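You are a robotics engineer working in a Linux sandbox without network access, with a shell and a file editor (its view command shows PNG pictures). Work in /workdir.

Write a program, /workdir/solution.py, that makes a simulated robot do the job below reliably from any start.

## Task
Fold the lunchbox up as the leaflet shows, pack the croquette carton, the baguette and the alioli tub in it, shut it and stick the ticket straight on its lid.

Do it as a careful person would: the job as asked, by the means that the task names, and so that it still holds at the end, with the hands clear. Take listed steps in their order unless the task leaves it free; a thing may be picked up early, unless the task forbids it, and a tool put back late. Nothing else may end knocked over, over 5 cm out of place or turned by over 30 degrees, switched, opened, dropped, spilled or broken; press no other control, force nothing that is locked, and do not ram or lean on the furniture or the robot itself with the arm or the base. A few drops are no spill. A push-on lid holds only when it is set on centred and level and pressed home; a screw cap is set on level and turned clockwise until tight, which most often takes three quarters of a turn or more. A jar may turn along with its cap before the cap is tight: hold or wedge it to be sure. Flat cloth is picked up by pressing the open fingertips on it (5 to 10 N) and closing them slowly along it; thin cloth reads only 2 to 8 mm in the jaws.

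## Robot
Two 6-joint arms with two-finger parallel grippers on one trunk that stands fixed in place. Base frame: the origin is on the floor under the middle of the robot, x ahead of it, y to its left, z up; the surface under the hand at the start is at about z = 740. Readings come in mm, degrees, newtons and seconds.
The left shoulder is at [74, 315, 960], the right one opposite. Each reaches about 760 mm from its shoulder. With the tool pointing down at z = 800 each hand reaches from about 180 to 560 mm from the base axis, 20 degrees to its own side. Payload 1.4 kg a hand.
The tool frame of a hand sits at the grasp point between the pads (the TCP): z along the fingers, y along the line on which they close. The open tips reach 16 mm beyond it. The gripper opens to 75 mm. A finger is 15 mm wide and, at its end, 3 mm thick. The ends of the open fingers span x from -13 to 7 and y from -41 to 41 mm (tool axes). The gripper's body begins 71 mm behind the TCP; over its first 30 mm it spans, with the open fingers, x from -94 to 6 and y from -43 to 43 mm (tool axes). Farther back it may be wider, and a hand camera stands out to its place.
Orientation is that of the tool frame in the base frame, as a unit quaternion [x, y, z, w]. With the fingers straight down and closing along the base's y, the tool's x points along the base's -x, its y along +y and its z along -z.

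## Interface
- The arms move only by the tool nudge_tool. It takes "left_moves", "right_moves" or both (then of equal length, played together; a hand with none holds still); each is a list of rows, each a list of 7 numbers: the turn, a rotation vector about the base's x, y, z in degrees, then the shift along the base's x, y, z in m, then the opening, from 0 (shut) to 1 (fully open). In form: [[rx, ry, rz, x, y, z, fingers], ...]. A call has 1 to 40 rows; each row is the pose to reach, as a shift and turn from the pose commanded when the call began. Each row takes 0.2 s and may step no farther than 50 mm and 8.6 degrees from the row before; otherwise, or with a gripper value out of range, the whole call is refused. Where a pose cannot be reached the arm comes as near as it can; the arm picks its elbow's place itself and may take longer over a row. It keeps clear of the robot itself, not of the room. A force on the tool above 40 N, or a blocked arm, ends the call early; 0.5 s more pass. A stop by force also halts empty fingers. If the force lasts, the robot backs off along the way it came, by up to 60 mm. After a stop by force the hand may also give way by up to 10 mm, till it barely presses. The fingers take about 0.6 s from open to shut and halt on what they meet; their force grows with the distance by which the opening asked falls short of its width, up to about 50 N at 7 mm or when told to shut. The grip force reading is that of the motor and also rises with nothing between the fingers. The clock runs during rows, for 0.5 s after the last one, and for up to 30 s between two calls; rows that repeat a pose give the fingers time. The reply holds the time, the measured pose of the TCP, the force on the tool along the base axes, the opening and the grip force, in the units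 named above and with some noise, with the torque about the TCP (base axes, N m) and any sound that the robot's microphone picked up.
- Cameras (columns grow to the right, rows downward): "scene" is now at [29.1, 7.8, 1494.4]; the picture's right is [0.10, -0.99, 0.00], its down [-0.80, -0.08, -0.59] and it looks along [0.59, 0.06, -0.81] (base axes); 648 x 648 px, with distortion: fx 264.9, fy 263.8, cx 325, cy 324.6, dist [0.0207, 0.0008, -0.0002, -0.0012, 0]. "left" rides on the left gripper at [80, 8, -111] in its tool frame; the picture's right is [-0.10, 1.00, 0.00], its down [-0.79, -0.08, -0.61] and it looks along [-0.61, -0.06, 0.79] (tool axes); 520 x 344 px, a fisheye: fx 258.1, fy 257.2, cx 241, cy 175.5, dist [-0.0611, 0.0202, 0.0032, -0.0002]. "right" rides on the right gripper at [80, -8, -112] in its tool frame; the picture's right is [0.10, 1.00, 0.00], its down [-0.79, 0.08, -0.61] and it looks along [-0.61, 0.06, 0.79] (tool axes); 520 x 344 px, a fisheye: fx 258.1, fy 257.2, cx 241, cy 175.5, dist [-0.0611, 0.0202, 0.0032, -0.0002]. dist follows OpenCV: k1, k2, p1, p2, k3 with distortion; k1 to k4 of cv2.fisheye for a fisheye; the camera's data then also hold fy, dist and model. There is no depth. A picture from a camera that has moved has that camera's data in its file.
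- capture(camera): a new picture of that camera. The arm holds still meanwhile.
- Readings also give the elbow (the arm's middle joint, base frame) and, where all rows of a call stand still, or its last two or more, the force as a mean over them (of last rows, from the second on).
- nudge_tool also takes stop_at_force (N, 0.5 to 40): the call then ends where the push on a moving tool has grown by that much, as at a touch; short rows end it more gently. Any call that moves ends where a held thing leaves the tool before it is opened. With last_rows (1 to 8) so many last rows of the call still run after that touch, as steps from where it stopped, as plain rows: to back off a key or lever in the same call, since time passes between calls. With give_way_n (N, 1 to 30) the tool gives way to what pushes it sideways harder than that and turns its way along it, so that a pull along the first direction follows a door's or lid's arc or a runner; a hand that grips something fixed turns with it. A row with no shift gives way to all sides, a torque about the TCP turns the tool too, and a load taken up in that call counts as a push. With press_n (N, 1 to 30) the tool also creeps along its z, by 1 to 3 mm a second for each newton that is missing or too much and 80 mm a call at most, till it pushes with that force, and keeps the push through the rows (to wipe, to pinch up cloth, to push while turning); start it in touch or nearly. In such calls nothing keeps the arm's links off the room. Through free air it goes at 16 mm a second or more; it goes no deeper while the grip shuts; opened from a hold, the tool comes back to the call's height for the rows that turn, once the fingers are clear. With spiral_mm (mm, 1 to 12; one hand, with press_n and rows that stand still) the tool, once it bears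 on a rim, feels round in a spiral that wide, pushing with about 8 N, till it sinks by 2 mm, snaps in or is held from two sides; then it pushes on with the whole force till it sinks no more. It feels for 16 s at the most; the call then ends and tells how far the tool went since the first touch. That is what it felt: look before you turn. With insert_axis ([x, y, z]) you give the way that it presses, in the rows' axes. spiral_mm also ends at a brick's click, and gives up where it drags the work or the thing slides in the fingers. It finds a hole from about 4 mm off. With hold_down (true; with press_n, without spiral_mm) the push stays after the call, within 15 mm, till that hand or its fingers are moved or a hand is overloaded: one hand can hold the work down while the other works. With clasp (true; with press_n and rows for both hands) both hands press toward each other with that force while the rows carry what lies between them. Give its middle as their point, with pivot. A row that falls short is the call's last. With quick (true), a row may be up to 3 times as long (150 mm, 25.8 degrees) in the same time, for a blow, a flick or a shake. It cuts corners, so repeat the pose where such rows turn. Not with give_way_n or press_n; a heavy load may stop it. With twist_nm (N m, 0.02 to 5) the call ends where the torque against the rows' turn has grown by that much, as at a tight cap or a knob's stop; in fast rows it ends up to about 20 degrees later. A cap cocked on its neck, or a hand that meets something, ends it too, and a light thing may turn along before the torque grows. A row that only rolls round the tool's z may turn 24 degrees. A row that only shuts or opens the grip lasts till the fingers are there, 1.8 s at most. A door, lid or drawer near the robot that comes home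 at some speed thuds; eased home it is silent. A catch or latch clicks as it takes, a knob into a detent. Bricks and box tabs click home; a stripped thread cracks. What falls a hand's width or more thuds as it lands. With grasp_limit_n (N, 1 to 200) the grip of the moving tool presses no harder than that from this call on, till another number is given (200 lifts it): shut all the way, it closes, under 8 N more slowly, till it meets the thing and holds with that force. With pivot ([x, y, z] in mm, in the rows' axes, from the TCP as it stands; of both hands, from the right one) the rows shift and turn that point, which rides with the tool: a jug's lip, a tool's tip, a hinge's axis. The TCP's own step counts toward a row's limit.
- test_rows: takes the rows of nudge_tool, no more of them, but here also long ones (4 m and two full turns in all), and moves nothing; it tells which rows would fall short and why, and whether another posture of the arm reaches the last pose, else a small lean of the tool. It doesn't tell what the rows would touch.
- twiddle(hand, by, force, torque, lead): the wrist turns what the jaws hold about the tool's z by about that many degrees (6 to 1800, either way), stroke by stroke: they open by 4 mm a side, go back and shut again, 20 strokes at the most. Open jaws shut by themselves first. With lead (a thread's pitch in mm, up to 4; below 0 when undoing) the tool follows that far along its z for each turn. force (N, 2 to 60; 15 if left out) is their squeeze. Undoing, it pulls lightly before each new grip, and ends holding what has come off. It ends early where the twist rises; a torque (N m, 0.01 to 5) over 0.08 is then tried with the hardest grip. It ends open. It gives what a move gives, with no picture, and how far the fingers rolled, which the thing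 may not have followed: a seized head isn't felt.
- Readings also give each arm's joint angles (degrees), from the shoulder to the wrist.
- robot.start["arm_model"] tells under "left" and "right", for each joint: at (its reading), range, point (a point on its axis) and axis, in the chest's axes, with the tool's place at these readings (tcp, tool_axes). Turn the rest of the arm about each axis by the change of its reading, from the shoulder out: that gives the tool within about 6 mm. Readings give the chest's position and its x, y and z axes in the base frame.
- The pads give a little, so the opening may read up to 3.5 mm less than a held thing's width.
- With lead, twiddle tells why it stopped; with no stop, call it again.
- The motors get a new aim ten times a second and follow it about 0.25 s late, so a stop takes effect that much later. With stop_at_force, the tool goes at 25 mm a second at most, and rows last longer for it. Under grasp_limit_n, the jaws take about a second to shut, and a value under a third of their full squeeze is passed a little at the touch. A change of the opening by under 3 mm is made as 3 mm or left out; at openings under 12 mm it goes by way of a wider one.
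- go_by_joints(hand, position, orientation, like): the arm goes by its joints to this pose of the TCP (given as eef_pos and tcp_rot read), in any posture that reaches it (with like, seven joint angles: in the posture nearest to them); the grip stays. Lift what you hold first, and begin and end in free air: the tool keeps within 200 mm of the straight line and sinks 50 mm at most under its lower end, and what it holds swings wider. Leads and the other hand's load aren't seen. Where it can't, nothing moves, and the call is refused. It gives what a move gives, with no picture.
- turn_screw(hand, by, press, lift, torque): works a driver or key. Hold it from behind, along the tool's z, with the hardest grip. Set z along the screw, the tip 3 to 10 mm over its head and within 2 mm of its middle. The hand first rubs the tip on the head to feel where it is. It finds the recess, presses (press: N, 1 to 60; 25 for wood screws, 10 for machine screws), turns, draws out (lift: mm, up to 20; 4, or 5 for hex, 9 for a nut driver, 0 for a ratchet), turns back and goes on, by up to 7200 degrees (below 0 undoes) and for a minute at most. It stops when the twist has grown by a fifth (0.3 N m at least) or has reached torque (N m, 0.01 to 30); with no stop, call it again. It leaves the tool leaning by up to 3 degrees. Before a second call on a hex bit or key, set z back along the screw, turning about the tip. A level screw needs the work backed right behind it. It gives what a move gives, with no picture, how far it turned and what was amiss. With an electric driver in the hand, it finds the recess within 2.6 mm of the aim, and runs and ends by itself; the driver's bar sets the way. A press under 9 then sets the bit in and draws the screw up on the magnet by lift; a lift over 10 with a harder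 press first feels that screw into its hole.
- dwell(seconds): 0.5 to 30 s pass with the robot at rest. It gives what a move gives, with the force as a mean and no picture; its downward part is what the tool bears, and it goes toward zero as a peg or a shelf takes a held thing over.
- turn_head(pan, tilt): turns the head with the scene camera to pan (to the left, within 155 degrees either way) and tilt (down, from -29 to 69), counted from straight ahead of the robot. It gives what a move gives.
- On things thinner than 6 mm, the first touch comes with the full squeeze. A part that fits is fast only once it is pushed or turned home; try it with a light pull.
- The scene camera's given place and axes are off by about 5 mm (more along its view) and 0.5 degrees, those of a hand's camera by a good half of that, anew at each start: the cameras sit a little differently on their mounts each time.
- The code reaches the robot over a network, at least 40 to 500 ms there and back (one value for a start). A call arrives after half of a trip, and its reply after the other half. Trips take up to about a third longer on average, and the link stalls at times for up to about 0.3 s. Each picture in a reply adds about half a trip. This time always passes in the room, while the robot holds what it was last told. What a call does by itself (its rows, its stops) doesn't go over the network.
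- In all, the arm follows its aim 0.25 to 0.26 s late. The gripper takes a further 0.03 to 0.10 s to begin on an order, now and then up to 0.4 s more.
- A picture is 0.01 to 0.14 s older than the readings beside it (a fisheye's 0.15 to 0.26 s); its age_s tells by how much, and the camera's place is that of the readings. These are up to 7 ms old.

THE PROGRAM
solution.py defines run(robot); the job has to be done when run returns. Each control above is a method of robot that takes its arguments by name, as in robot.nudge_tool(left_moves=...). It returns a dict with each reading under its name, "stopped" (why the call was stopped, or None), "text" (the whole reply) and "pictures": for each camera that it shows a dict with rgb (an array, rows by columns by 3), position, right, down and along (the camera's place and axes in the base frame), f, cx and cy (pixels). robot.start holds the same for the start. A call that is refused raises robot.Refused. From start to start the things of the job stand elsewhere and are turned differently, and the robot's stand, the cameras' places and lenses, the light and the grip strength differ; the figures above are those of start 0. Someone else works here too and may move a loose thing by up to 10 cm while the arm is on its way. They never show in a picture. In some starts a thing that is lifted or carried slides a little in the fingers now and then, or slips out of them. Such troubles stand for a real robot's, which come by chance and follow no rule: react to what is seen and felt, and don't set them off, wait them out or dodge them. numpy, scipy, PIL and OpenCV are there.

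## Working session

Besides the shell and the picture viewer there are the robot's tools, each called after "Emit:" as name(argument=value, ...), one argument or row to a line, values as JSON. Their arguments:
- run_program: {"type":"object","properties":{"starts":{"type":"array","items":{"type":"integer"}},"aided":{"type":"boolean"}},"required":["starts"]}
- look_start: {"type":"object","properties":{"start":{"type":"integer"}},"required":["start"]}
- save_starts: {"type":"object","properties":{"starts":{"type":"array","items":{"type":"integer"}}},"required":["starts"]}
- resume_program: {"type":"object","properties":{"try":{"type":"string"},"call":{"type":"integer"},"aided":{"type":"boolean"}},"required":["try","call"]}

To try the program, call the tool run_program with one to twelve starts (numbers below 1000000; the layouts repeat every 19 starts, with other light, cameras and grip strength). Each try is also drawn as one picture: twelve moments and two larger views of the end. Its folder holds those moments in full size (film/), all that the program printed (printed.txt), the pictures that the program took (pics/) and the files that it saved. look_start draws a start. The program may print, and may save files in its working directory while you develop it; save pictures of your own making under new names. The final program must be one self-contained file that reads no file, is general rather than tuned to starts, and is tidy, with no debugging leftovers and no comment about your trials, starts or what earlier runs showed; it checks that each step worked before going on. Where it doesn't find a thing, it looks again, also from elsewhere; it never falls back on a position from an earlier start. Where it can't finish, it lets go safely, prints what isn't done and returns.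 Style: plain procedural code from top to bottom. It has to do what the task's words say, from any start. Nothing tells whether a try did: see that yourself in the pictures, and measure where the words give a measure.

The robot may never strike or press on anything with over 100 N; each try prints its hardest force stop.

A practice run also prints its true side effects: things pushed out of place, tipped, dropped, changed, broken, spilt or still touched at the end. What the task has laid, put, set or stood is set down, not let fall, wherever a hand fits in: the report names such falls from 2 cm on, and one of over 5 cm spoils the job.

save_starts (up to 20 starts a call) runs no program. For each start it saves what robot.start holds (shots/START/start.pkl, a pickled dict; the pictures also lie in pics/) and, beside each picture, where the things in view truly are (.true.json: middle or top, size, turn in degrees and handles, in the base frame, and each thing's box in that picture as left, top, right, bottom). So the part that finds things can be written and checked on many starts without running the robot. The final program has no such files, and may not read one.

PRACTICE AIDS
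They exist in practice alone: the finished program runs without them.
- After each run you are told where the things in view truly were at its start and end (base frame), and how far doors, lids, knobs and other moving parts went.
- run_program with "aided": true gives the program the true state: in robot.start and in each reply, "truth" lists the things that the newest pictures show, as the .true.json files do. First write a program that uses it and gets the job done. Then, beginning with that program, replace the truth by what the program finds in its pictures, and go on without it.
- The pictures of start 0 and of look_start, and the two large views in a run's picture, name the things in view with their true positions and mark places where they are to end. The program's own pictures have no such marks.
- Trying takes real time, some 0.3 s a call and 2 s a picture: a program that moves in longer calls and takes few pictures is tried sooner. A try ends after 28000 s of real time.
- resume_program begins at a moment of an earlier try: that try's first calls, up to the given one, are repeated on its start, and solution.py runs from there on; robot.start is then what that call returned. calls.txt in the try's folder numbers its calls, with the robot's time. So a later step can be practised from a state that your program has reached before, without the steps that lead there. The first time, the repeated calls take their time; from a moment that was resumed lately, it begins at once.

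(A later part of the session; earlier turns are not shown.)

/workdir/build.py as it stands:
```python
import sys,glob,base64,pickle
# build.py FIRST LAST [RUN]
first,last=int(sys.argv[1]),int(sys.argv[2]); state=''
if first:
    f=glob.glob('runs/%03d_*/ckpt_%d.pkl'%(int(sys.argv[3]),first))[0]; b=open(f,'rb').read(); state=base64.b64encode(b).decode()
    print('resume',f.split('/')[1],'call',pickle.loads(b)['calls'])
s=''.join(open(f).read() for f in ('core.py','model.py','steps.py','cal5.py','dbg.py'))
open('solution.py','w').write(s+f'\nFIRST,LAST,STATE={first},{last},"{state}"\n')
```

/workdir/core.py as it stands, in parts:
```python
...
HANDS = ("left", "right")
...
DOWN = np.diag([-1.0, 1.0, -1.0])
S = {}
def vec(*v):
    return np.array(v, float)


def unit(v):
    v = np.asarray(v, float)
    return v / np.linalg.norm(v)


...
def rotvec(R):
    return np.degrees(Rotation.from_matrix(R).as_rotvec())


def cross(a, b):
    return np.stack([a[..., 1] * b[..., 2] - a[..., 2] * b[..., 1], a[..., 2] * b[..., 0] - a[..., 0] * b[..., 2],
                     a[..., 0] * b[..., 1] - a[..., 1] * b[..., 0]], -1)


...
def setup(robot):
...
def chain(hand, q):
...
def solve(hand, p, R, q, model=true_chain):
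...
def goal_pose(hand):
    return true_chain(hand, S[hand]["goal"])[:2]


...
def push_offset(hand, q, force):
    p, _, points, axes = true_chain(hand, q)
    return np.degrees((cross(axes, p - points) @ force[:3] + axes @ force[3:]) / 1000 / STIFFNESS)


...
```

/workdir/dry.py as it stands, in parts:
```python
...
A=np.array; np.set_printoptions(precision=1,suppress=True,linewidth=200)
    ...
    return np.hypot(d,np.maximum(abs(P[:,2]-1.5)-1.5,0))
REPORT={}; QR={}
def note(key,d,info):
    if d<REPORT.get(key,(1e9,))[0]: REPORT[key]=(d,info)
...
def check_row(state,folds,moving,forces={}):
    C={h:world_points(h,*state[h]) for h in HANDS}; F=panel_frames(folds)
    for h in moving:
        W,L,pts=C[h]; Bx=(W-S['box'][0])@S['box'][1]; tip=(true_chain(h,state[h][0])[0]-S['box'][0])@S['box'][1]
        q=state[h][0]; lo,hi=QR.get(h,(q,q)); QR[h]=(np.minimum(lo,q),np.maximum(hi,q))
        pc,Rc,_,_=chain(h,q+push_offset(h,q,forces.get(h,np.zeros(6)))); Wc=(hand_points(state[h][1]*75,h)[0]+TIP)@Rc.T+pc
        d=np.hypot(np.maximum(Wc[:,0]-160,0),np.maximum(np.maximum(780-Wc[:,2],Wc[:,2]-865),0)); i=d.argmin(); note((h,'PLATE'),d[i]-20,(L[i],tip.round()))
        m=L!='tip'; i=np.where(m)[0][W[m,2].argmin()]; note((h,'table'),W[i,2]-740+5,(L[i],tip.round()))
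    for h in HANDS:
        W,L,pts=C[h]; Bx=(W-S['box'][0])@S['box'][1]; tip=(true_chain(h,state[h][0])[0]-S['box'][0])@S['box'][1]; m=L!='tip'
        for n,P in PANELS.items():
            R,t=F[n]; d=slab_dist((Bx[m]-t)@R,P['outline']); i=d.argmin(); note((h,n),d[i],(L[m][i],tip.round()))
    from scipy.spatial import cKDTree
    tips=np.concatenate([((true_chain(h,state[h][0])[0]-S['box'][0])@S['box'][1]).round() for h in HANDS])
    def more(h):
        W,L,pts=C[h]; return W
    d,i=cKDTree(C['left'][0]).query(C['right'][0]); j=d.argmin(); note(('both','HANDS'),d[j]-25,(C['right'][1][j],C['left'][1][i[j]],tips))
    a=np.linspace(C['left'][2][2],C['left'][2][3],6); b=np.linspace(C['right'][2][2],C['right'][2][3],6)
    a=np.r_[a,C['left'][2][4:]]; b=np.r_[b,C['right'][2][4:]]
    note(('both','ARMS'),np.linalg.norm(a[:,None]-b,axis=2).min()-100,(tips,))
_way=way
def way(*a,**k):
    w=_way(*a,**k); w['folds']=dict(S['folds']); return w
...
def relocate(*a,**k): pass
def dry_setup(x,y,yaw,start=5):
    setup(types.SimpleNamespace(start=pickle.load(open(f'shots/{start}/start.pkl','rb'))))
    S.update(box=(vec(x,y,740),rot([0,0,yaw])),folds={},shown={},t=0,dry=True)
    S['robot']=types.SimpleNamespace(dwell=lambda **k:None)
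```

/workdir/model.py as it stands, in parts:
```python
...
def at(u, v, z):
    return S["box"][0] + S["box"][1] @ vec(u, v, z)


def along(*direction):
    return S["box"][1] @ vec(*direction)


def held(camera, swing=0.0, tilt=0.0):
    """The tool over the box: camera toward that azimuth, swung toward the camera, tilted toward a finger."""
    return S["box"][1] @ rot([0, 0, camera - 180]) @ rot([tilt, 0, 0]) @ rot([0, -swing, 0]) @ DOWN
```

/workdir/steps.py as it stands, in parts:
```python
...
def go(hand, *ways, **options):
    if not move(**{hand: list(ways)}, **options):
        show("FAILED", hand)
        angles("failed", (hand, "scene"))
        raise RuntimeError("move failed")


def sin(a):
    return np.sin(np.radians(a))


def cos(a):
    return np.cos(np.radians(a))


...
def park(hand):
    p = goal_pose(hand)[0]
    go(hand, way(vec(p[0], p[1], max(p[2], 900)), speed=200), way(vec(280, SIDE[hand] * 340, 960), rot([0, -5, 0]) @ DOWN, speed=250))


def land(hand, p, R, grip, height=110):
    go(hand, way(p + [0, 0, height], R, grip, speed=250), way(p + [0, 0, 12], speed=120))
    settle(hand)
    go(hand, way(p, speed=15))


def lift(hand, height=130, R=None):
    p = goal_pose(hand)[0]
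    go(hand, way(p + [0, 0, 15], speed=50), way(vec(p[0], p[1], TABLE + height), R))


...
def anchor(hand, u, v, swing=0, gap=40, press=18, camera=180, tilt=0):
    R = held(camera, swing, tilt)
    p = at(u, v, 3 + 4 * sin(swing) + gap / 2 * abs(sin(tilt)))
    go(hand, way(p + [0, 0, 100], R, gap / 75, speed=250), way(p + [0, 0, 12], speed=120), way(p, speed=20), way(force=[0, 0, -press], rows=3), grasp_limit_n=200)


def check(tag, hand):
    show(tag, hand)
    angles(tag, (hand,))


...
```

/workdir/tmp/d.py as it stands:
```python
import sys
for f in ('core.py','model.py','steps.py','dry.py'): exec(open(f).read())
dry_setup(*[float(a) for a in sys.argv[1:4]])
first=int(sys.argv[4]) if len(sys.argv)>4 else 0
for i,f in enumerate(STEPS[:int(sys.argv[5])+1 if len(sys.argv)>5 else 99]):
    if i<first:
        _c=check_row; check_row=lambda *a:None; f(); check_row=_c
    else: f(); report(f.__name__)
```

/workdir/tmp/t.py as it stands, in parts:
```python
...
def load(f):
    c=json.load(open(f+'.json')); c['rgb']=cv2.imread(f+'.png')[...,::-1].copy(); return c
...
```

View /workdir/runs/033_start5/film.png

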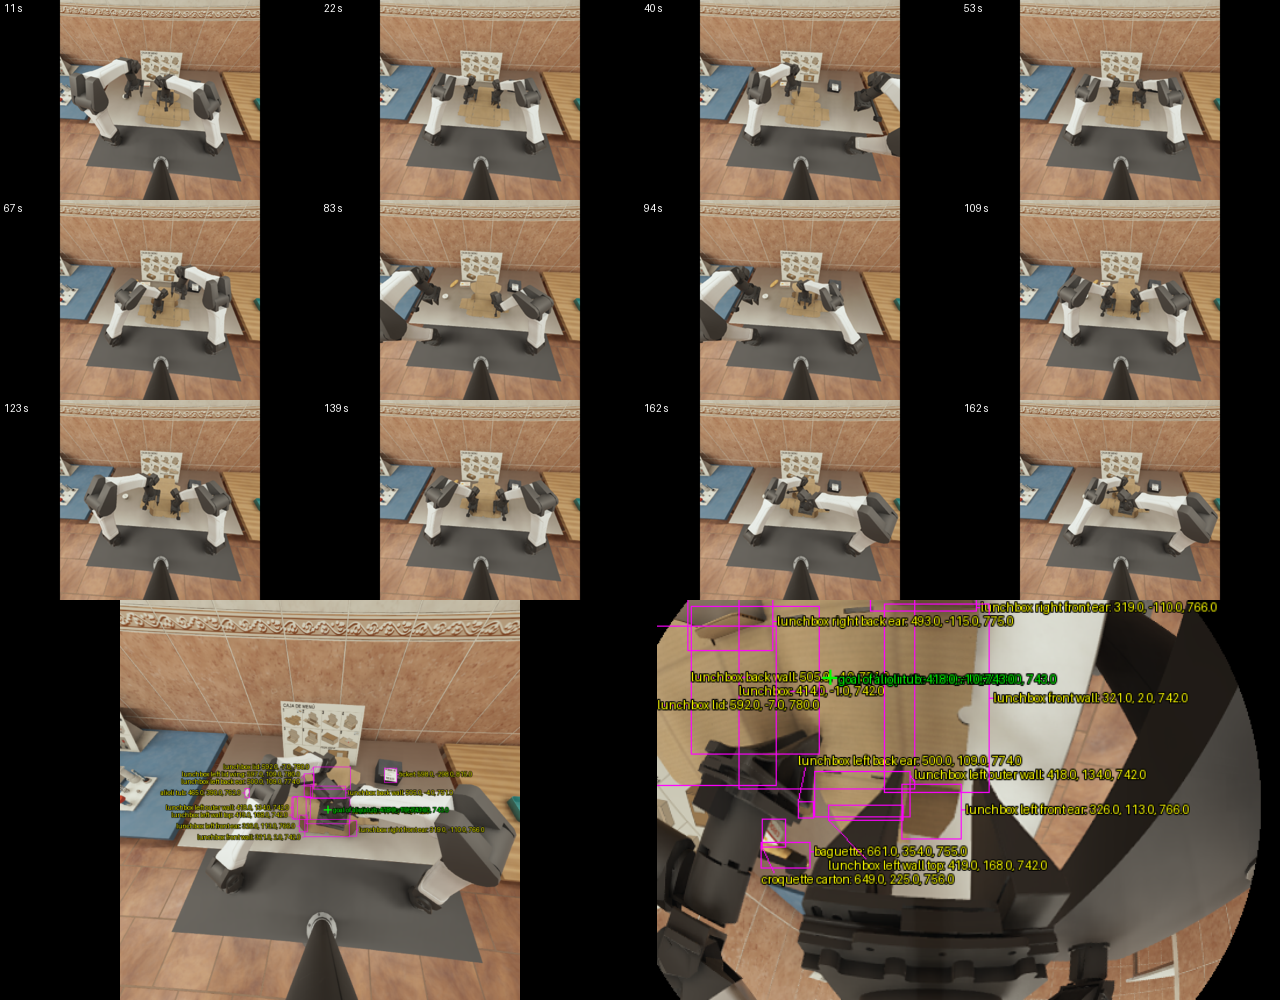

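```bash
cd /workdir && cat core.py model.py > solution.py && cat >> solution.py <<'E'

import pickle,re
def run(robot):
    setup(robot); S['box']=(vec(410,0,740),np.eye(3)); rng=np.random.default_rng(1); out=[]
    P0={h:chain(h,S[h]['q'])[:2] for h in HANDS}
    def row(h,p,R): return [*map(float,rotvec(R@P0[h][1].T)),*map(float,(p-P0[h][0])/1000),1.0]
    def ori(h):
        s=1 if h=='left' else -1
        az=180+rng.choice([0,0,-s*90,-s*45,s*40])+rng.normal()*8
        return held(az,rng.choice([0,1,1])*rng.uniform(-5,45),rng.normal()*12)
    n=0
    while n<420:
        mv=rng.choice(HANDS); fx='left' if mv=='right' else 'right'; s=1 if mv=='left' else -1
        Rf,Rm=ori(fx),ori(mv)
        pf=at(rng.uniform(-60,70),-s*rng.uniform(0,100),rng.uniform(20,120))
        pm=pf+[rng.uniform(-130,130),0,rng.uniform(-60,110)]; pm[2]=max(pm[2],760)
        a=pm+[0,s*215,0]; b=pm-[0,s*19,0]
        qf,e=solve(fx,pf,Rf,S[fx]['q'],chain)
        if e>1: continue
        qs=[];q=S[mv]['q'];ok=True
        for k in np.linspace(0,1,37):
            q,e=solve(mv,a+(b-a)*k,Rm,q,chain); qs.append(q)
            if e>1: ok=False;break
        if not ok: continue
        up=vec(0,0,60)
        rows={fx:[row(fx,vec(330,-s*300,960),DOWN),row(fx,pf+up,Rf),row(fx,pf,Rf)]+[row(fx,pf,Rf)]*37,
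              mv:[row(mv,vec(330,s*300,960),DOWN),row(mv,vec(330,s*330,900),Rm),row(mv,a,Rm)]+[row(mv,a+(b-a)*k,Rm) for k in np.linspace(0,1,37)]}
        n+=1
        try: r=robot.test_rows(left_moves=rows['left'],right_moves=rows['right'])
        except robot.Refused as e: out.append((mv,qf,qs,'REF '+str(e))); continue
        out.append((mv,qf,np.array(qs),r['text']))
    pickle.dump(out,open('lim.pkl','wb'))
    print(sum('other arm' in o[3] for o in out),len(out))
E
```

```text
(no output)
```

Emit:
run_program(
  starts=[5],
  aided=true,
)

```text
start 5: the program ran to its end; ended at 45 s after 420 calls; force stops 0; side effects: none; picture: runs/034_start5/film.png
truly, at the start (base frame, mm): lunchbox middle [352.0, 15.0, 741.0], turned -94.0 degrees; croquette carton middle [649.0, 225.0, 756.0], turned -86.0 degrees; lunchbox inside top [356.0, 14.0, 743.0], turned -94.0 degrees; baguette middle [661.0, 354.0, 755.0], turned 151.0 degrees; alioli tub middle [465.0, 390.0, 762.0], turned 42.0 degrees; ticket middle [598.0, -298.0, 815.0], turned -98.0 degrees; lunchbox left inner wall middle [365.0, 218.0, 741.0], turned to 0.0 degrees (shut 90.0, open 0.0); lunchbox right front ear middle [252.0, -107.0, 741.0], turned to -0.0 degrees (shut 90.0, open 0.0); lunchbox left wall top middle [363.0, 184.0, 741.0], turned to 0.0 degrees (shut 90.0, open 0.0); lunchbox left outer wall middle [361.0, 149.0, 741.0], turned to 0.0 degrees (shut 90.0, open 0.0); lunchbox front wall middle [260.0, 21.0, 741.0], turned to 0.0 degrees (shut 90.0, open 0.0); lunchbox right outer wall middle [343.0, -120.0, 741.0], turned to 0.0 degrees (shut 90.0, open 0.0); lunchbox right wall top middle [341.0, -155.0, 741.0], turned to 0.0 degrees (shut 90.0,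 open 0.0); lunchbox left back ear middle [452.0, 136.0, 741.0], turned to 0.0 degrees (shut 90.0, open 0.0); lunchbox left front ear middle [269.0, 148.0, 741.0], turned to -0.0 degrees (shut 90.0, open 0.0); lunchbox right inner wall middle [339.0, -189.0, 741.0], turned to 0.0 degrees (shut 90.0, open 0.0)
truly, at the end (base frame, mm): lunchbox middle [352.0, 15.0, 741.0], turned -94.0 degrees; croquette carton middle [649.0, 225.0, 756.0], turned -86.0 degrees; lunchbox inside top [356.0, 14.0, 743.0], turned -94.0 degrees; baguette middle [661.0, 354.0, 755.0], turned 151.0 degrees; alioli tub middle [465.0, 390.0, 762.0], turned 42.0 degrees; ticket middle [598.0, -298.0, 815.0], turned -98.0 degrees; lunchbox left inner wall middle [365.0, 218.0, 741.0], turned to 0.0 degrees (shut 90.0, open 0.0); lunchbox right front ear middle [252.0, -107.0, 741.0], turned to -0.0 degrees (shut 90.0, open 0.0); lunchbox left wall top middle [363.0, 184.0, 741.0], turned to 0.0 degrees (shut 90.0, open 0.0); lunchbox left outer wall middle [361.0, 149.0, 741.0], turned to 0.0 degrees (shut 90.0, open 0.0); lunchbox front wall middle [260.0, 21.0, 741.0], turned to 0.0 degrees (shut 90.0, open 0.0); lunchbox right outer wall middle [343.0, -120.0, 741.0], turned to 0.0 degrees (shut 90.0, open 0.0); lunchbox right wall top middle [341.0, -155.0, 741.0], turned to 0.0 degrees (shut 90.0, open 0.0); lunchbox left back ear middle [452.0, 136.0, 741.0], turned to 0.0 degrees (shut 90.0, open 0.0); lunchbox left front ear middle [269.0, 148.0, 741.0], turned to -0.0 degrees (shut 90.0, open 0.0); lunchbox right inner wall middle [339.0, -189.0, 741.0], turned to 0.0 degrees (shut 90.0, open 0.0)
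truly, parts that move: lunchbox left inner wall turns from 90 (shut) to 0 (open) degrees: 0 at the start, 0 to 0 on the way, 0 at the end; lunchbox right front ear turns from 90 (shut) to 0 (open) degrees: -0 at the start, -0 to -0 on the way, -0 at the end; lunchbox left wall top turns from 90 (shut) to 0 (open) degrees: 0 at the start, 0 to 0 on the way, 0 at the end; lunchbox left outer wall turns from 90 (shut) to 0 (open) degrees: 0 at the start, 0 to 0 on the way, 0 at the end; lunchbox front wall turns from 90 (shut) to 0 (open) degrees: 0 at the start, 0 to 0 on the way, 0 at the end; lunchbox right outer wall turns from 90 (shut) to 0 (open) degrees: 0 at the start, 0 to 0 on the way, 0 at the end; lunchbox right wall top turns from 90 (shut) to 0 (open) degrees: 0 at the start, 0 to 0 on the way, 0 at the end; lunchbox left back ear turns from 90 (shut) to 0 (open) degrees: 0 at the start, 0 to 0 on the way, 0 at the end
363 420
```

```bash
cd /workdir && python3 - <<'E'
import pickle,re,collections
L=pickle.load(open('runs/034_start5/lim.pkl','rb'))
c=collections.Counter()
for o in L:
    t=re.sub(r'row [\d, ]+','row N',o[3]); t=re.sub(r'[\d.]+ (mm|degrees)','X',t); c[t[:200]]+=1
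for k,v in c.most_common(12): print(v,k)
print(L[0][3][:400]); print(L[1][3][:400])
E
```

```text
132 right hand would fall short: row N(row N: the arm would meet the other arm; short by X and X; another posture of the arm reaches the last pose)
85 left hand would fall short: row N(row N: the arm would meet the other arm; short by X and X; no clear posture reaches the last pose from here)
32 every row is in reach
14 left hand would fall short: row N(row N: the arm would meet the other arm; short by X and X; another posture of the arm reaches the last pose)
6 left hand would fall short: row N(row N: the arm would meet the robot's body; short by X and X; no clear posture reaches the last pose from here)
6 left hand would fall short: row N(row N: joint 4 at its end (1 is at the shoulder); short by X and X; another posture of the arm reaches the last pose)
right hand would fall short: row N(row N: the ar
3 left hand would fall short: row N(row N: the arm would meet the other arm; short by X and X; no clear posture reaches the last pose from here)
right hand would fall short: row N(row N: joint 4 at its 
3 right hand would fall short: row N(row N: joint 6 at its end (1 is at the shoulder); short by X and X; another posture of the arm reaches the last pose)
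3 left hand would fall short: row N(row N: the arm would meet the other arm; short by X and X; another posture of the arm reaches the last pose)
right hand would fall short: row N(row N: joint 4 at its 
3 left hand would fall short: row N(row N: joint 6 at its end (1 is at the shoulder); short by X and X; another posture of the arm reaches the last pose)
2 right hand would fall short: row N(row N: the arm would meet the other arm; short by X and X; no clear posture reaches the last pose from here; it does with the tool turned by [10.0, 11.0, 2.0] degree
2 right hand would fall short: row N(row N: the arm would meet the other arm; short by X and X; no clear posture reaches the last pose from here; it does with the tool turned by [11.0, 10.0, 1.0] degree
right hand would fall short: row 36, 37, 38, 39, 40 (row 36: the arm would meet the other arm; short by 7.0 mm and 0.0 degrees; another posture of the arm reaches the last pose)
left hand would fall short: row 23, 24, 25, 26, 27, 28, 29, 30, 31, 32, 33, 34, 35, 36, 37, 38, 39, 40 (row 23: the arm would meet the other arm; short by 5.0 mm and 0.0 degrees; no clear posture reaches the last pose from here)
```

```bash
cd /workdir && cat > tmp/armfit.py <<'E'
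import pickle,re,types,sys
exec(open('core.py').read())
np.set_printoptions(precision=0,suppress=True,linewidth=200)
setup(types.SimpleNamespace(start=pickle.load(open('shots/5/start.pkl','rb'))))
def link_frames(h,q):
    p,R,pts,ax=chain(h,q)
    f=unit(pts[3]-pts[2]); F=[(pts[3],np.c_[f,ax[3],np.cross(f,ax[3])]),(pts[3],np.c_[ax[4],ax[3],np.cross(ax[4],ax[3])]),(pts[5],np.c_[ax[4],np.cross(ax[5],ax[4]),ax[5]]),(p,R)]
    return np.array([t for t,_ in F]),np.array([R for _,R in F])
L=pickle.load(open('runs/034_start5/lim.pkl','rb'))
D=[];Y=[]
for mv,qf,qs,t in L:
    fx='left' if mv=='right' else 'right'
    if t.startswith('every'):
        for k in (20,28,36): D.append((link_frames(mv,qs[k]),link_frames(fx,qf))); Y.append(1)
    elif '\n' not in t and t.startswith(mv):
        m=re.search(r'\(row (\d+): the arm would meet the other arm; short by ([\d.]+) mm',t)
        if m and int(m[1])>5:
            k=int(m[1])-4; fr=np.clip(float(m[2])/6.5,0,1.9); q=qs[k]+(qs[k-1]-qs[k])*fr
            D.append((link_frames(mv,q),link_frames(fx,qf))); Y.append(0)
Y=np.array(Y); print(len(Y),(Y==0).sum())
T=np.array([[d[0][0],d[1][0]] for d in D]); Rr=np.array([[d[0][1],d[1][1]] for d in D])
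h='left'; t,R=link_frames(h,S[h]['q']); p,Rt,pts,ax=chain(h,S[h]['q']); print('pts in tool',(pts-p)@Rt)
def dist(x,links,soft=0):
    X=x.reshape(-1,4); C=T[:,:,links]+np.einsum('nakij,kj->naki',Rr[:,:,links],X[:,:3])
    d=(np.linalg.norm(C[:,0,:,None]-C[:,1,None],axis=-1)-X[:,3,None]-X[:,3]).reshape(len(C),-1)
    m=d.min(1)
    return m-soft*np.log(np.exp(-(d-m[:,None])/soft).sum(1)) if soft else m
init=[(0,(0,0,0),45),(0,(-70,0,0),45),(0,(-140,0,0),45),(1,(70,0,0),45),(2,(0,0,0),50),(3,(-44,0,-100),50),(3,(-44,35,-60),30),(3,(-44,-35,-60),30),(3,(0,0,-15),20),(3,(80,0,-112),25),(3,(-10,35,-60),25),(3,(-10,-35,-60),25),(3,(-75,35,-60),25),(3,(-75,-35,-60),25),(1,(40,0,40),40),(1,(40,0,-40),40)]
links=np.array([i[0] for i in init]); x0=np.array([[*i[1],i[2]] for i in init],float).ravel()
best=None
for seed in range(6):
    x=x0+np.random.default_rng(seed).normal(size=len(x0))*(8 if seed else 0)
    for soft in (6,2,0.5):
        f=lambda x:np.r_[np.where(Y==0,dist(x,links,soft),np.minimum(dist(x,links,soft),0)),0.05*(x-x0)]
        s=least_squares(f,x,loss='soft_l1',f_scale=3,max_nfev=40); x=s.x
    d=dist(x,links); print(seed,s.cost,np.percentile(d[Y==0],[1,5,25,50,75,95,99]).round(1),d[Y==1].min())
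    if best is None or s.cost<best[0]: best=(s.cost,x)
print(np.c_[links,best[1].reshape(-1,4)])
pickle.dump((links,best[1].reshape(-1,4)),open('tmp/armfit.pkl','wb'))
E
time python3 tmp/armfit.py
```

```text
438 342
pts in tool [[ 307.   80.   34.]
 [ 287.   75.   -7.]
 [ 202.   54. -256.]
 [ -44.   -0. -240.]
 [ -83.   -9. -166.]
 [ -44.    0. -131.]]
0 1658.6831521921285 [-9. -6. -2.  0.  2.  7. 10.] -12.449797294357218
1 1789.0775091466203 [-11.  -5.  -2.  -0.   2.   7.  12.] -8.155172020240922
2 2082.768514085632 [-11.  -6.  -2.  -0.   2.  10.  17.] -9.814945538238556
3 1559.483510890911 [-11.  -6.  -2.   0.   2.   7.  10.] -5.860816069236716
4 3389.4168671712378 [-19. -11.  -2.   0.   3.  14.  19.] -17.620750318011112
5 1706.3851061631583 [-9. -6. -2. -0.  2.  8. 16.] -16.96136222818018
[[   0.   10.   -2.   -7.   50.]
 [   0.  -26.   -8.  -20.   44.]
 [   0. -271.    1.   90.  130.]
 [   1.   67.  -11.  -38.   25.]
 [   2.  -70.   12.  -40.   23.]
 [   3.  -45.   -3. -162.   36.]
 [   3.  -69.   62.  -56.    6.]
 [   3.  -56.  -66.  -83.    5.]
 [   3.   11.  -45.  -17.   18.]
 [   3.   75.   -5. -131.   10.]
 [   3.  -12.   65.  -73.    8.]
 [   3.   15.  -71. -100.    1.]
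 [   3. -101.   57.  -66.    1.]
 [   3.  -93.  -57.  -71.   12.]
 [   1.    1.  -38.   14.   24.]
 [   1.   67.   -2.  -73.   36.]]
real	6m47.266s
user	5m58.573s
sys	1m43.411s
```

```bash
cd /workdir && python3 - <<'E'
s=open('dry.py').read()
i=s.index("    a=np.linspace(C['left'][2][2]"); j=s.index("_way=way")
s=s[:i]+"    note(('both','LIMIT'),arm_gap(*[state[h][0]+push_offset(h,state[h][0],forces.get(h,S[h]['force'])) for h in HANDS])-17,(tips,))\n"+s[j:]
s=s.replace("d[j]-25,(C['right']","d[j],(C['right']")
s=s.replace("REPORT={}","""AL,AX=pickle.load(open('tmp/armfit.pkl','rb'))
def spheres(h,q):
    p,R,pts,ax=chain(h,q)
    f=unit(pts[3]-pts[2]); F=[(pts[3],np.c_[f,ax[3],np.cross(f,ax[3])]),(pts[3],np.c_[ax[4],ax[3],np.cross(ax[4],ax[3])]),(pts[5],np.c_[ax[4],np.cross(ax[5],ax[4]),ax[5]]),(p,R)]
    return A([F[l][0]+F[l][1]@x[:3] for l,x in zip(AL,AX)])
def arm_gap(ql,qr):
    return (np.linalg.norm(spheres('left',ql)[:,None]-spheres('right',qr),axis=2)-AX[:,3,None]-AX[:,3]).min()
REPORT={}""",1)
open('dry.py','w').write(s)
E
python3 tmp/d.py 337 2 -2 1 6
```

```text
== step_back_ears t=61 l:[-9 -6 73 38 79 -9]..[ 30  50 110  73  90  30] r:[-9 -6 71 38 79 -9]..[ 38  50 110  71  89  38]
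== step_back_wall t=86 l:[-9 -6 84 37 83 -9]..[ 40  41 111  71  91  40] r:[ 25  28  75 -32  90  22]..[ 35  48 131  66 118  31]
     right right back ear 0 finger [  85. -100.   31.]
     both LIMIT -10 [-15.  50.  37.  88. -96. 134.]
== step_forward t=97 r:[33 36 50 54 90 32]..[39 60 75 78 94 39]
== step_front_ears t=145 l:[ -9  -6 100  26  80  -9]..[ 37  36 116  71  89  37] r:[-9 -6 73 26 80 -9]..[ 37  40 116  71  89  37]
     both LIMIT 5 [-88.  51.  40. -85. -72.   5.]
== step_front_wall t=175 r:[ -9  -8  96  10  85 -46]..[ 53  32 122  71  90  31] l:[ 31  24  48  51  69 -57]..[31 60 98 75 79 26]
     both LIMIT -58 [ 42.  30.   6. -44. -20.  49.]
== step_side_walls t=235 l:[ -9  -6  38  24  69 -57]..[ 34  55 111  83  90  35] r:[ -9  -6  82  24  83 -36]..[ 49  42 111  71  90  35]
     both LIMIT -4 [-10.  66.   6. -10. -35.  90.]
```

```bash
cd /workdir && grep -v '^$' runs/022_*/printed.txt | tail -22 | cut -c1-170; echo; grep -v '^$' runs/023_*/printed.txt | tail -42 | cut -c1-170
```

```text
shut t=111 l tip [-62.5  84.7   4.4] err [-4.5  6.7  0.3] rot 2.7 F [-3.  1. 26.] gap 2.1
  ## 90 #72 [379.3   3.   -2.7]  front=92 LI=21 LT=1 RI=21
top t=112 l tip [-60.8  84.7   4.3] err [-3.9  6.7 -0.5] rot 2.7 F [-6.  1. 24.] gap 2.7
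  ## top #74 [379.3   3.   -2.7]  front=102 LI=21 LT=1 RI=21
open t=116 l tip [-103.3   86.7    2.5] err [-14.3   8.7  -2.1] rot 3.2 F [-2.  1. 27.] gap 69.9
  ## rest #77 [379.1   3.   -2.8]  front=53 LBE=1 LI=21 LO=1 LT=1 RI=21
  ## rest #79 [379.1   3.   -2.8]  front=53 LBE=1 LI=21 LO=1 LT=1 RI=21
shut t=126 l tip [-62.5  84.2   4.4] err [-4.5  6.2  0.3] rot 2.2 F [-3.  1. 26.] gap 2.1
  ## 90 #82 [379.3   3.   -2.7]  front=91 LBE=1 LI=21 LO=1 LT=1 RI=21
top t=128 l tip [-33.9  78.3   3.7] err [22.7  0.3 -1.8] rot 7.7 F [-7.  0. 24.] gap 3.3
  ## top #84 [404.   -5.   -3.9]  front=109 LBE=1 LI=21 LO=1 LT=1 RI=20
open t=132 l tip [-77.1  81.    3.3] err [11.9  3.  -1.4] rot 2.2 F [ 8. -1. 20.] gap 69.3
  ## rest #87 [402.6  -4.1  -4.1]  front=58 LBE=1 LI=21 LO=1 LT=1 RI=20
  ## rest #89 [402.6  -4.1  -4.1]  front=58 LBE=1 LI=21 LO=1 LT=1 RI=20
shut t=142 l tip [-44.8  82.2   4.2] err [13.2  4.2  0.1] rot 3.4 F [-3.  1. 22.] gap 2.4
  ## 90 #92 [398.3  -3.3  -3.2]  front=87 LBE=1 LI=21 LT=1 RI=20
top t=144 l tip [-12.4  76.6   3.8] err [44.  -1.4 -2.1] rot 12.4 F [-7.  1. 27.] gap 5.1
  ## top #94 [424.3 -11.7  -5. ] tilt 1 front=111 LBE=1 LFE=1 LI=20 LO=1 RI=20
open t=148 l tip [-62.6  79.6   4.7] err [26.4  1.6  0. ] rot 5.0 F [ 8.  1. 19.] gap 68.7
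  ## rest #97 [411.4  -7.6  -3.1]  front=61 LBE=1 LFE=1 LI=20 LO=1 RI=20
  ## rest #99 [411.4  -7.6  -3.1]  front=61 LBE=1 LFE=1 LI=20 LO=1 RI=20
  ## at #102 [399.6   5.1  -2.6]  front=61 LBE=1 LFE=1 LI=20 RI=20

===== 4 creep_test call 101
  ## at #102 [398.4   5.1  -2.6]  front=62 LBE=1 LFE=1 LI=20 RI=20
  ## rest #110 [395.8   4.   -2.1]  front=62 LFE=1 LI=20 RI=20
top t=169 l tip [-64.7  -2.2   1.1] err [-4.3 -2.2 -3.4] rot 1.3 F [-8.  2. 17.] M [  -0. -152.    7.] gap 2.4
  ## top #113 [394.4  -0.4  -2. ]  front=104 LBE=1 LFE=1 RI=20
  ## rest #116 [394.2   0.   -2.8]  front=62 LFE=1 LI=20 RI=20
top t=205 l tip [-63.5  -4.5   1. ] err [-3.  -4.5 -3.4] rot 1.2 F [-7.  2. 15.] M [ -31. -144.    9.] gap 2.4
  ## top #119 [395.   -2.4  -2.2]  front=104 LBE=1 LFE=1 RI=20
  ## rest #124 [395.4  -1.6  -3.1]  front=62 LFE=1 LI=20 RI=20
  ## rest #135 [391.   18.   -2.8]  front=62 LFE=1 LI=20 RI=20
top t=332 l tip [-70.2   7.6   1.5] err [-9.7  7.6 -2.9] rot 2.6 F [-6.  3. 15.] M [ -25. -136.    1.] gap 2.4
  ## top 15 #138 [389.2  14.   -1.7]  front=103 LFE=1 RI=20
top t=333 l tip [-63.4   4.1   1.3] err [-3.   4.1 -3.2] rot 2.4 F [-7.  2. 16.] M [ -25. -165.    7.] gap 2.4
  ## top 20 #140 [395.8  10.4  -1.2]  front=106 LFE=1 RI=20
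top t=334 l tip [-56.8   1.6   1.5] err [ 3.6  1.6 -3.1] rot 3.4 F [-7.  2. 16.] M [   4. -185.   19.] gap 2.7
  ## top 25 #142 [402.2   8.   -0.7]  front=109 LFE=1 RI=20
MISS left 35 [338.   8. 745.] [ 43.  80.  30.  86.  70. -57.]
Traceback (most recent call last):
  File "solution.py", line 598, in run
    STEPS[i]()
    ~~~~~~~~^^
  File "solution.py", line 537, in creep_test
    go("left", pressed(tilt, 3, moment=0.7))
    ~~^^^^^^^^^^^^^^^^^^^^^^^^^^^^^^^^^^^^^^
  File "solution.py", line 290, in go
    if not move(**{hand: list(ways)}, **options):
           ~~~~^^^^^^^^^^^^^^^^^^^^^^^^^^^^^^^^^
  File "solution.py", line 200, in move
    steps = {h: trace(h, w) for h, w in zip(HANDS, (left, right)) if w}
                ~~~~~^^^^^^
  File "solution.py", line 176, in trace
    raise RuntimeError("out of reach")
RuntimeError: out of reach
```

```bash
cd /workdir && cat > tmp/k.py <<'E'
for f in ('core.py','model.py','steps.py','dry.py'): exec(open(f).read())
dry_setup(415,0,0); rng=np.random.default_rng(0)
def Q(h,p,R,F):
    q,e=solve(h,p,R,S[h]['q']); qc=q+push_offset(h,q,np.r_[F,0,0,0]); L=S[h]['limits']
    return qc,e,min((qc-L[:,0]).min(),(L[:,1]-qc).min())
res=[]
for i in range(2500):
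    az=rng.choice([90,110,135,160,180]); sw=rng.choice([0,10,20,30,40]); ti=rng.choice([-30,-20,-10,0,10]); u=rng.choice([45,70,100]); v=rng.choice([-40,-20,0,20,40,60])
    sl=rng.choice([0,15,25,35]); tl=rng.choice([-25,-15,-5]); 
    ql,e,m=Q('left',at(u,v,5),held(az,sw,ti),[0,0,-20])
    if e>1 or m<6: continue
    qr,e,m2=Q('right',at(-35,v-20,50),held(270,sl,tl),[9,0,-3])
    if e>1 or m2<6: continue
    res.append((round(arm_gap(ql,qr)),az,sw,ti,u,v,sl,tl,round(m),round(m2)))
res.sort(reverse=True)
for r in res[:14]: print(*r)
print()
for r in [r for r in res if r[4]==45][:10]: print(*r)
E
python3 tmp/k.py
```

```text
95 110 40 -30 100 -20 35 -25 28 40
95 110 40 -30 100 -20 35 -25 28 40
87 135 40 -30 70 -20 35 -15 56 49
87 135 40 -30 70 -20 35 -15 56 49
85 180 0 -30 100 20 35 -25 36 46
84 135 40 -30 100 -20 35 -5 51 59
82 135 40 -30 70 0 35 -25 58 43
81 180 0 -30 70 -40 35 -25 39 38
80 135 40 -30 100 0 35 -5 52 62
79 160 30 -30 70 -40 35 -15 58 47
79 110 40 -30 100 0 35 -15 32 52
77 135 40 -30 70 20 35 -15 59 55
76 160 40 -30 70 0 35 -25 62 43
75 160 40 -30 70 -40 35 -5 61 57

75 160 40 -30 45 -20 35 -25 58 40
75 160 40 -30 45 -20 35 -25 58 40
70 110 40 -30 45 -20 35 -25 48 40
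65 135 40 -20 45 -20 35 -15 63 49
61 180 20 -30 45 -40 35 -15 62 47
61 160 40 -30 45 60 35 -5 50 71
61 135 30 -30 45 -20 35 -25 55 40
59 180 20 -30 45 20 35 -15 67 55
58 180 20 -30 45 20 35 -25 67 46
58 180 10 -30 45 -20 35 -5 58 59
```

```bash
cd /workdir && python3 - <<'E'
s=open('steps.py').read()
s+='''

def test_overfold():
    park("right")
    anchor("left", 45, 0, 15, 20, 20, 180, -28)
    R, gap, out = held(270, 30, -10), 36, along(-1, 0, 0)
    offset = -np.sign(out @ R[:, 1]) * gap / 2 * R[:, 1]

    def pad(a, angle, inward, down, **o):
        return way(at(-61.5, -22, a * sin(angle)) + a * cos(angle) * out + offset, force=-inward * out - [0, 0, down], **o)
    land("right", pad(71, 0, 0, 0)["p"], R, gap / 75)
    go("right", pad(71, 0, 0, 3, rows=2), pad(61, 0, 10, 1.5, speed=20), pad(61, 0, 10, 1.5, rows=2))
    for part in (((63, 8, 10, 0), (63, 20, 10, -1), (63, 35, 10, -2)), ((63, 50, 9, -2), (63, 63, 8, -1), (63, 75, 8, 0)), ((52, 85, 9, 0), (50, 100, 10, 1)), ((48, 115, 11, 4),), ((48, 130, 10, 8),), ((48, 145, 8, 12),), ((48, 160, 5, 15),), ((48, 170, 2, 18),)):
        go("right", *[pad(*k, speed=35) for k in part])
        check("up", "right")
    go("right", *[pad(48, a, f, d, speed=60) for a, f, d in ((150, 4, 8), (120, 4, 2), (90, 1, 0), (60, 0, 0))])
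    go("right", pad(90, 40, 0, 0), pad(150, 60, 0, 0))
    lift("left")
    relocate(("right",))


STEPS = STEPS[:4] + [test_overfold]
'''
open('steps_t.py','w').write(s)
E
cp steps.py tmp/steps_main.py; cp steps_t.py steps.py; rm steps_t.py; python3 tmp/d.py 337 2 -2 4 4; python3 build.py 4 4 32
```

```text
== test_overfold t=135 r:[ -9 -12  41 -10  71 -53]..[ 48  54 136  85  91  39] l:[-2 -3 86 10 74 -1]..[ 28  48 111  66  86  36]
     right front 7 finger [-105.  -22.    3.]
     both HANDS 1 finger rail [ 45.   0.   9.   1. -22.  20.]
     both LIMIT 7 [  45.    0.    9. -103.  -22.   25.]
resume 032_start5 call 73
```

Emit:
resume_program(
  try="032_start5",
  call=73,
  aided=true,
)

```text
start 5: the program ran to its end; ended at 138 s after 30 calls; force stops 0; side effects: none; picture: runs/035_start5/film.png
truly, at the start (base frame, mm): lunchbox middle [352.0, 15.0, 741.0], turned -94.0 degrees; croquette carton middle [649.0, 225.0, 756.0], turned -86.0 degrees; lunchbox inside top [356.0, 14.0, 743.0], turned -94.0 degrees; baguette middle [661.0, 354.0, 755.0], turned 151.0 degrees; alioli tub middle [465.0, 390.0, 762.0], turned 42.0 degrees; ticket middle [598.0, -298.0, 815.0], turned -98.0 degrees; lunchbox left inner wall middle [365.0, 218.0, 741.0], turned to 0.0 degrees (shut 90.0, open 0.0); lunchbox right front ear middle [252.0, -107.0, 741.0], turned to -0.0 degrees (shut 90.0, open 0.0); lunchbox left wall top middle [363.0, 184.0, 741.0], turned to 0.0 degrees (shut 90.0, open 0.0); lunchbox left outer wall middle [361.0, 149.0, 741.0], turned to 0.0 degrees (shut 90.0, open 0.0); lunchbox front wall middle [260.0, 21.0, 741.0], turned to 0.0 degrees (shut 90.0, open 0.0); lunchbox right outer wall middle [343.0, -120.0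, 741.0], turned to 0.0 degrees (shut 90.0, open 0.0); lunchbox right wall top middle [341.0, -155.0, 741.0], turned to 0.0 degrees (shut 90.0, open 0.0); lunchbox left back ear middle [452.0, 136.0, 741.0], turned to 0.0 degrees (shut 90.0, open 0.0); lunchbox left front ear middle [269.0, 148.0, 741.0], turned to -0.0 degrees (shut 90.0, open 0.0); lunchbox right inner wall middle [339.0, -189.0, 741.0], turned to 0.0 degrees (shut 90.0, open 0.0)
truly, at the end (base frame, mm): lunchbox middle [417.0, -1.0, 742.0], turned -91.0 degrees; croquette carton middle [649.0, 225.0, 756.0], turned -86.0 degrees; lunchbox inside top [421.0, -1.0, 743.0], turned -91.0 degrees; baguette middle [661.0, 354.0, 755.0], turned 151.0 degrees; alioli tub middle [465.0, 390.0, 762.0], turned 42.0 degrees; ticket middle [598.0, -298.0, 815.0], turned -98.0 degrees; lunchbox back wall middle [509.0, -2.0, 752.0], turned to 18.9 degrees (shut 90.0, open 0.0); lunchbox front wall middle [325.0, 1.0, 742.0], turned to 0.2 degrees (shut 90.0, open 0.0); lunchbox left back ear middle [501.0, 111.0, 774.0], turned to 62.0 degrees (shut 90.0, open 0.0); lunchbox right back ear middle [498.0, -114.0, 775.0], turned to 65.5 degrees (shut 90.0, open 0.0); lunchbox lid middle [595.0, -4.0, 781.0], turned to -0.3 degrees (shut 90.0, open 0.0); lunchbox right front ear middle [324.0, -127.0, 742.0], turned to 0.0 degrees (shut 90.0, open 0.0); lunchbox left outer wall middle [420.0, 134.0, 742.0], turned to 0.1 degrees (shut 90.0, open 0.0); lunchbox left lid wing middle [598.0, 112.0, 781.0], turned to 0.0 degrees (shut 90.0, open 0.0); lunchbox right outer wall middle [415.0, -136.0, 742.0], turned to 0.1 degrees (shut 90.0, open 0.0); lunchbox right lid wing middle [594.0, -119.0, 781.0], turned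 to 0.0 degrees (shut 90.0, open 0.0)
truly, parts that move: lunchbox left inner wall turns from 90 (shut) to 0 (open) degrees: 0 at the start, 0 to 0 on the way, 0 at the end; lunchbox right front ear turns from 90 (shut) to 0 (open) degrees: -0 at the start, -0 to -0 on the way, 0 at the end; lunchbox left wall top turns from 90 (shut) to 0 (open) degrees: 0 at the start, 0 to 0 on the way, 0 at the end; lunchbox left outer wall turns from 90 (shut) to 0 (open) degrees: 0 at the start, 0 to 0.1 on the way, 0.1 at the end; lunchbox front wall turns from 90 (shut) to 0 (open) degrees: 0 at the start, 0 to 0.2 on the way, 0.2 at the end; lunchbox right outer wall turns from 90 (shut) to 0 (open) degrees: 0 at the start, 0 to 0.1 on the way, 0.1 at the end; lunchbox right wall top turns from 90 (shut) to 0 (open) degrees: 0 at the start, 0 to 0 on the way, -0 at the end; lunchbox left back ear turns from 90 (shut) to 0 (open) degrees: 0 at the start, 0 to 62.1 on the way, 62 at the end
===== 4 test_overfold call 73
  ## at #74 [413.8  -1.2  -1.7]  back=19 LBE=62 RBE=66
up t=121 r tip [-23.8  -0.2  83.8] err [71.6 21.8 44.5] rot 16.7 F [-2.  1. -3.] M [ 4.  5. -2.] gap 36.0
  ## up #84 [417.6  -1.   -0.9]  back=19 LBE=62 RBE=66
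up t=124 r tip [ -3.1 -12.4  90.6] err [56.9  9.6 26.6] rot 13.0 F [-4. -2.  0.] M [ 7. -6. -3.] gap 36.0
  ## up #86 [417.6  -1.   -0.9]  back=19 LBE=62 RBE=66
up t=125 r tip [ 32.6 -16.4  85.1] err [67.7  5.6 32.7] rot 14.6 F [-3. -1.  1.] M [ 6.  0. -3.] gap 36.0
  ## up #88 [417.6  -1.   -0.9]  back=19 LBE=62 RBE=66
up t=126 r tip [ 41.  -26.6  68.8] err [64.5 -4.6 22.2] rot 14.0 F [-3. -2.  0.] M [-0.  3.  1.] gap 36.0
  ## up #90 [417.6  -1.   -0.9]  back=19 LBE=62 RBE=66
up t=127 r tip [ 37.8 -33.5  45.6] err [ 50.7 -11.5   5.7] rot 11.6 F [-3. -1. -0.] M [ 4. -6. -4.] gap 36.0
  ## up #92 [417.6  -1.   -0.9]  back=19 LBE=62 RBE=66
up t=128 r tip [ 20.  -46.9  12. ] err [ 24.4 -24.9 -18.6] rot 7.8 F [-3. -2.  1.] M [-1. -2. -3.] gap 36.0
  ## up #94 [417.6  -1.   -0.9]  back=19 LBE=62 RBE=66
up t=130 r tip [ 16.7 -47.    8.7] err [ 15.3 -25.  -10.8] rot 6.7 F [-4. -2. 11.] M [-6. 17. -3.] gap 36.0
  ## up #96 [417.6  -1.   -0.9]  back=19 LBE=62 RBE=66
up t=131 r tip [ 12.2 -45.3   5.3] err [  8.7 -23.3  -6.1] rot 5.7 F [-1. -3. 22.] M [-15.  45.  -3.] gap 35.7
  ## up #98 [417.6  -1.   -0.9]  back=19 LBE=62 RBE=66
  ## at #102 [417.4  -1.   -0.9]  back=19 LBE=62 RBE=66
  ## at #103 [417.4  -1.   -0.9]  back=19 LBE=62 RBE=66
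```

```bash
cd /workdir && cat > tmp/k.py <<'E'
for f in ('core.py','model.py','steps.py','dry.py'): exec(open(f).read())
import itertools
dry_setup(415,0,0); rng=np.random.default_rng(0)
def Q(h,p,R,F):
    q,e=solve(h,p,R,S[h]['q']); qc=q+push_offset(h,q,np.r_[F,0,0,0]); L=S[h]['limits']
    return qc,e,min((qc-L[:,0]).min(),(L[:,1]-qc).min())
for sl,tl in ((0,-8),(12,-8)):
  res=[]
  for v in (-40,0,40):
    Qr=[Q('right',at(u,v-20,z),held(270,sl,tl),F)[0] for u,z,F in ((-103,25,[10,0,0]),(-35,50,[9,0,-3]))]
    for az,sw,ti,u in itertools.product((135,160,180,200),(0,15,30,45),(-40,-30,-20),(45,)):
        ql,e,m=Q('left',at(u,v,5),held(az,sw,ti),[0,0,-20])
        if e>1 or m<6: continue
        res.append((round(min(arm_gap(ql,q) for q in Qr)),az,sw,ti,u,v,sl,tl,round(m)))
  res.sort(reverse=True)
  for r in res[:6]+[r for r in res if r[3]==-30][:5]: print(*r)
  print()
E
python3 tmp/k.py
```

```text
26 135 45 -40 45 -40 0 -8 56
17 135 45 -30 45 -40 0 -8 60
17 135 45 -40 45 0 0 -8 55
15 160 45 -40 45 -40 0 -8 55
15 160 30 -40 45 -40 0 -8 60
10 160 30 -40 45 0 0 -8 63
17 135 45 -30 45 -40 0 -8 60
10 135 45 -30 45 0 0 -8 62
5 135 45 -30 45 40 0 -8 60
-3 160 45 -30 45 -40 0 -8 57
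-6 200 30 -30 45 0 0 -8 56

53 135 45 -40 45 -40 12 -8 56
43 135 45 -40 45 0 12 -8 55
40 160 45 -40 45 -40 12 -8 55
38 160 45 -40 45 0 12 -8 50
37 160 30 -40 45 -40 12 -8 60
36 135 45 -30 45 -40 12 -8 60
36 135 45 -30 45 -40 12 -8 60
31 135 45 -30 45 0 12 -8 62
25 160 45 -30 45 -40 12 -8 57
23 135 45 -30 45 40 12 -8 60
20 160 45 -30 45 0 12 -8 51
```

```bash
cd /workdir && cp tmp/steps_main.py steps.py && cat >> steps.py <<'E'


def sweep(hand, hinge, outward, R, a, stages, torque):
    out = along(*outward, 0)

    def pad(angle, share=1.0, **o):
        normal = -sin(angle) * out + vec(0, 0, cos(angle))
        return way(at(*hinge, 1.5 + a * sin(angle)) + a * cos(angle) * out - 4.5 * normal, force=share * normal * torque * (0.45 * angle + 4) / a, **o)
    first = pad(stages[0][0] - 15, 0)["p"]
    go(hand, way(first + [0, 0, 90], R, 0, speed=250), way(first, speed=100))
    for part in stages:
        go(hand, *[pad(angle, speed=45) for angle in part])
        check("sweep", hand)
    go(hand, way(rows=2), way(goal_pose(hand)[0] + [0, 0, 80], speed=100))


def test_overfold():
    park("left")
    anchor("right", -85, -72, 0, 20, tilt=14)
    sweep("left", (-88, 99.8), (0, 1), held(180, 0, -12), 40, ((60, 80, 100, 120), (135,), (150,), (165,), (178,)), 3.0)
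    lift("right")
    relocate(("left",))


STEPS = STEPS[:5] + [test_overfold]
E
python3 tmp/d.py 337 2 -2 5 5; python3 build.py 5 5 33
```

```text
== test_overfold t=166 l:[-9 -6 96 26 79 -9]..[ 33  37 119  71  89  34] r:[ 31  21 102  24  78  31]..[ 31  36 113  50  81  31]
     left left front ear 0 finger [-88. 131.  27.]
resume 033_start5 call 109
```

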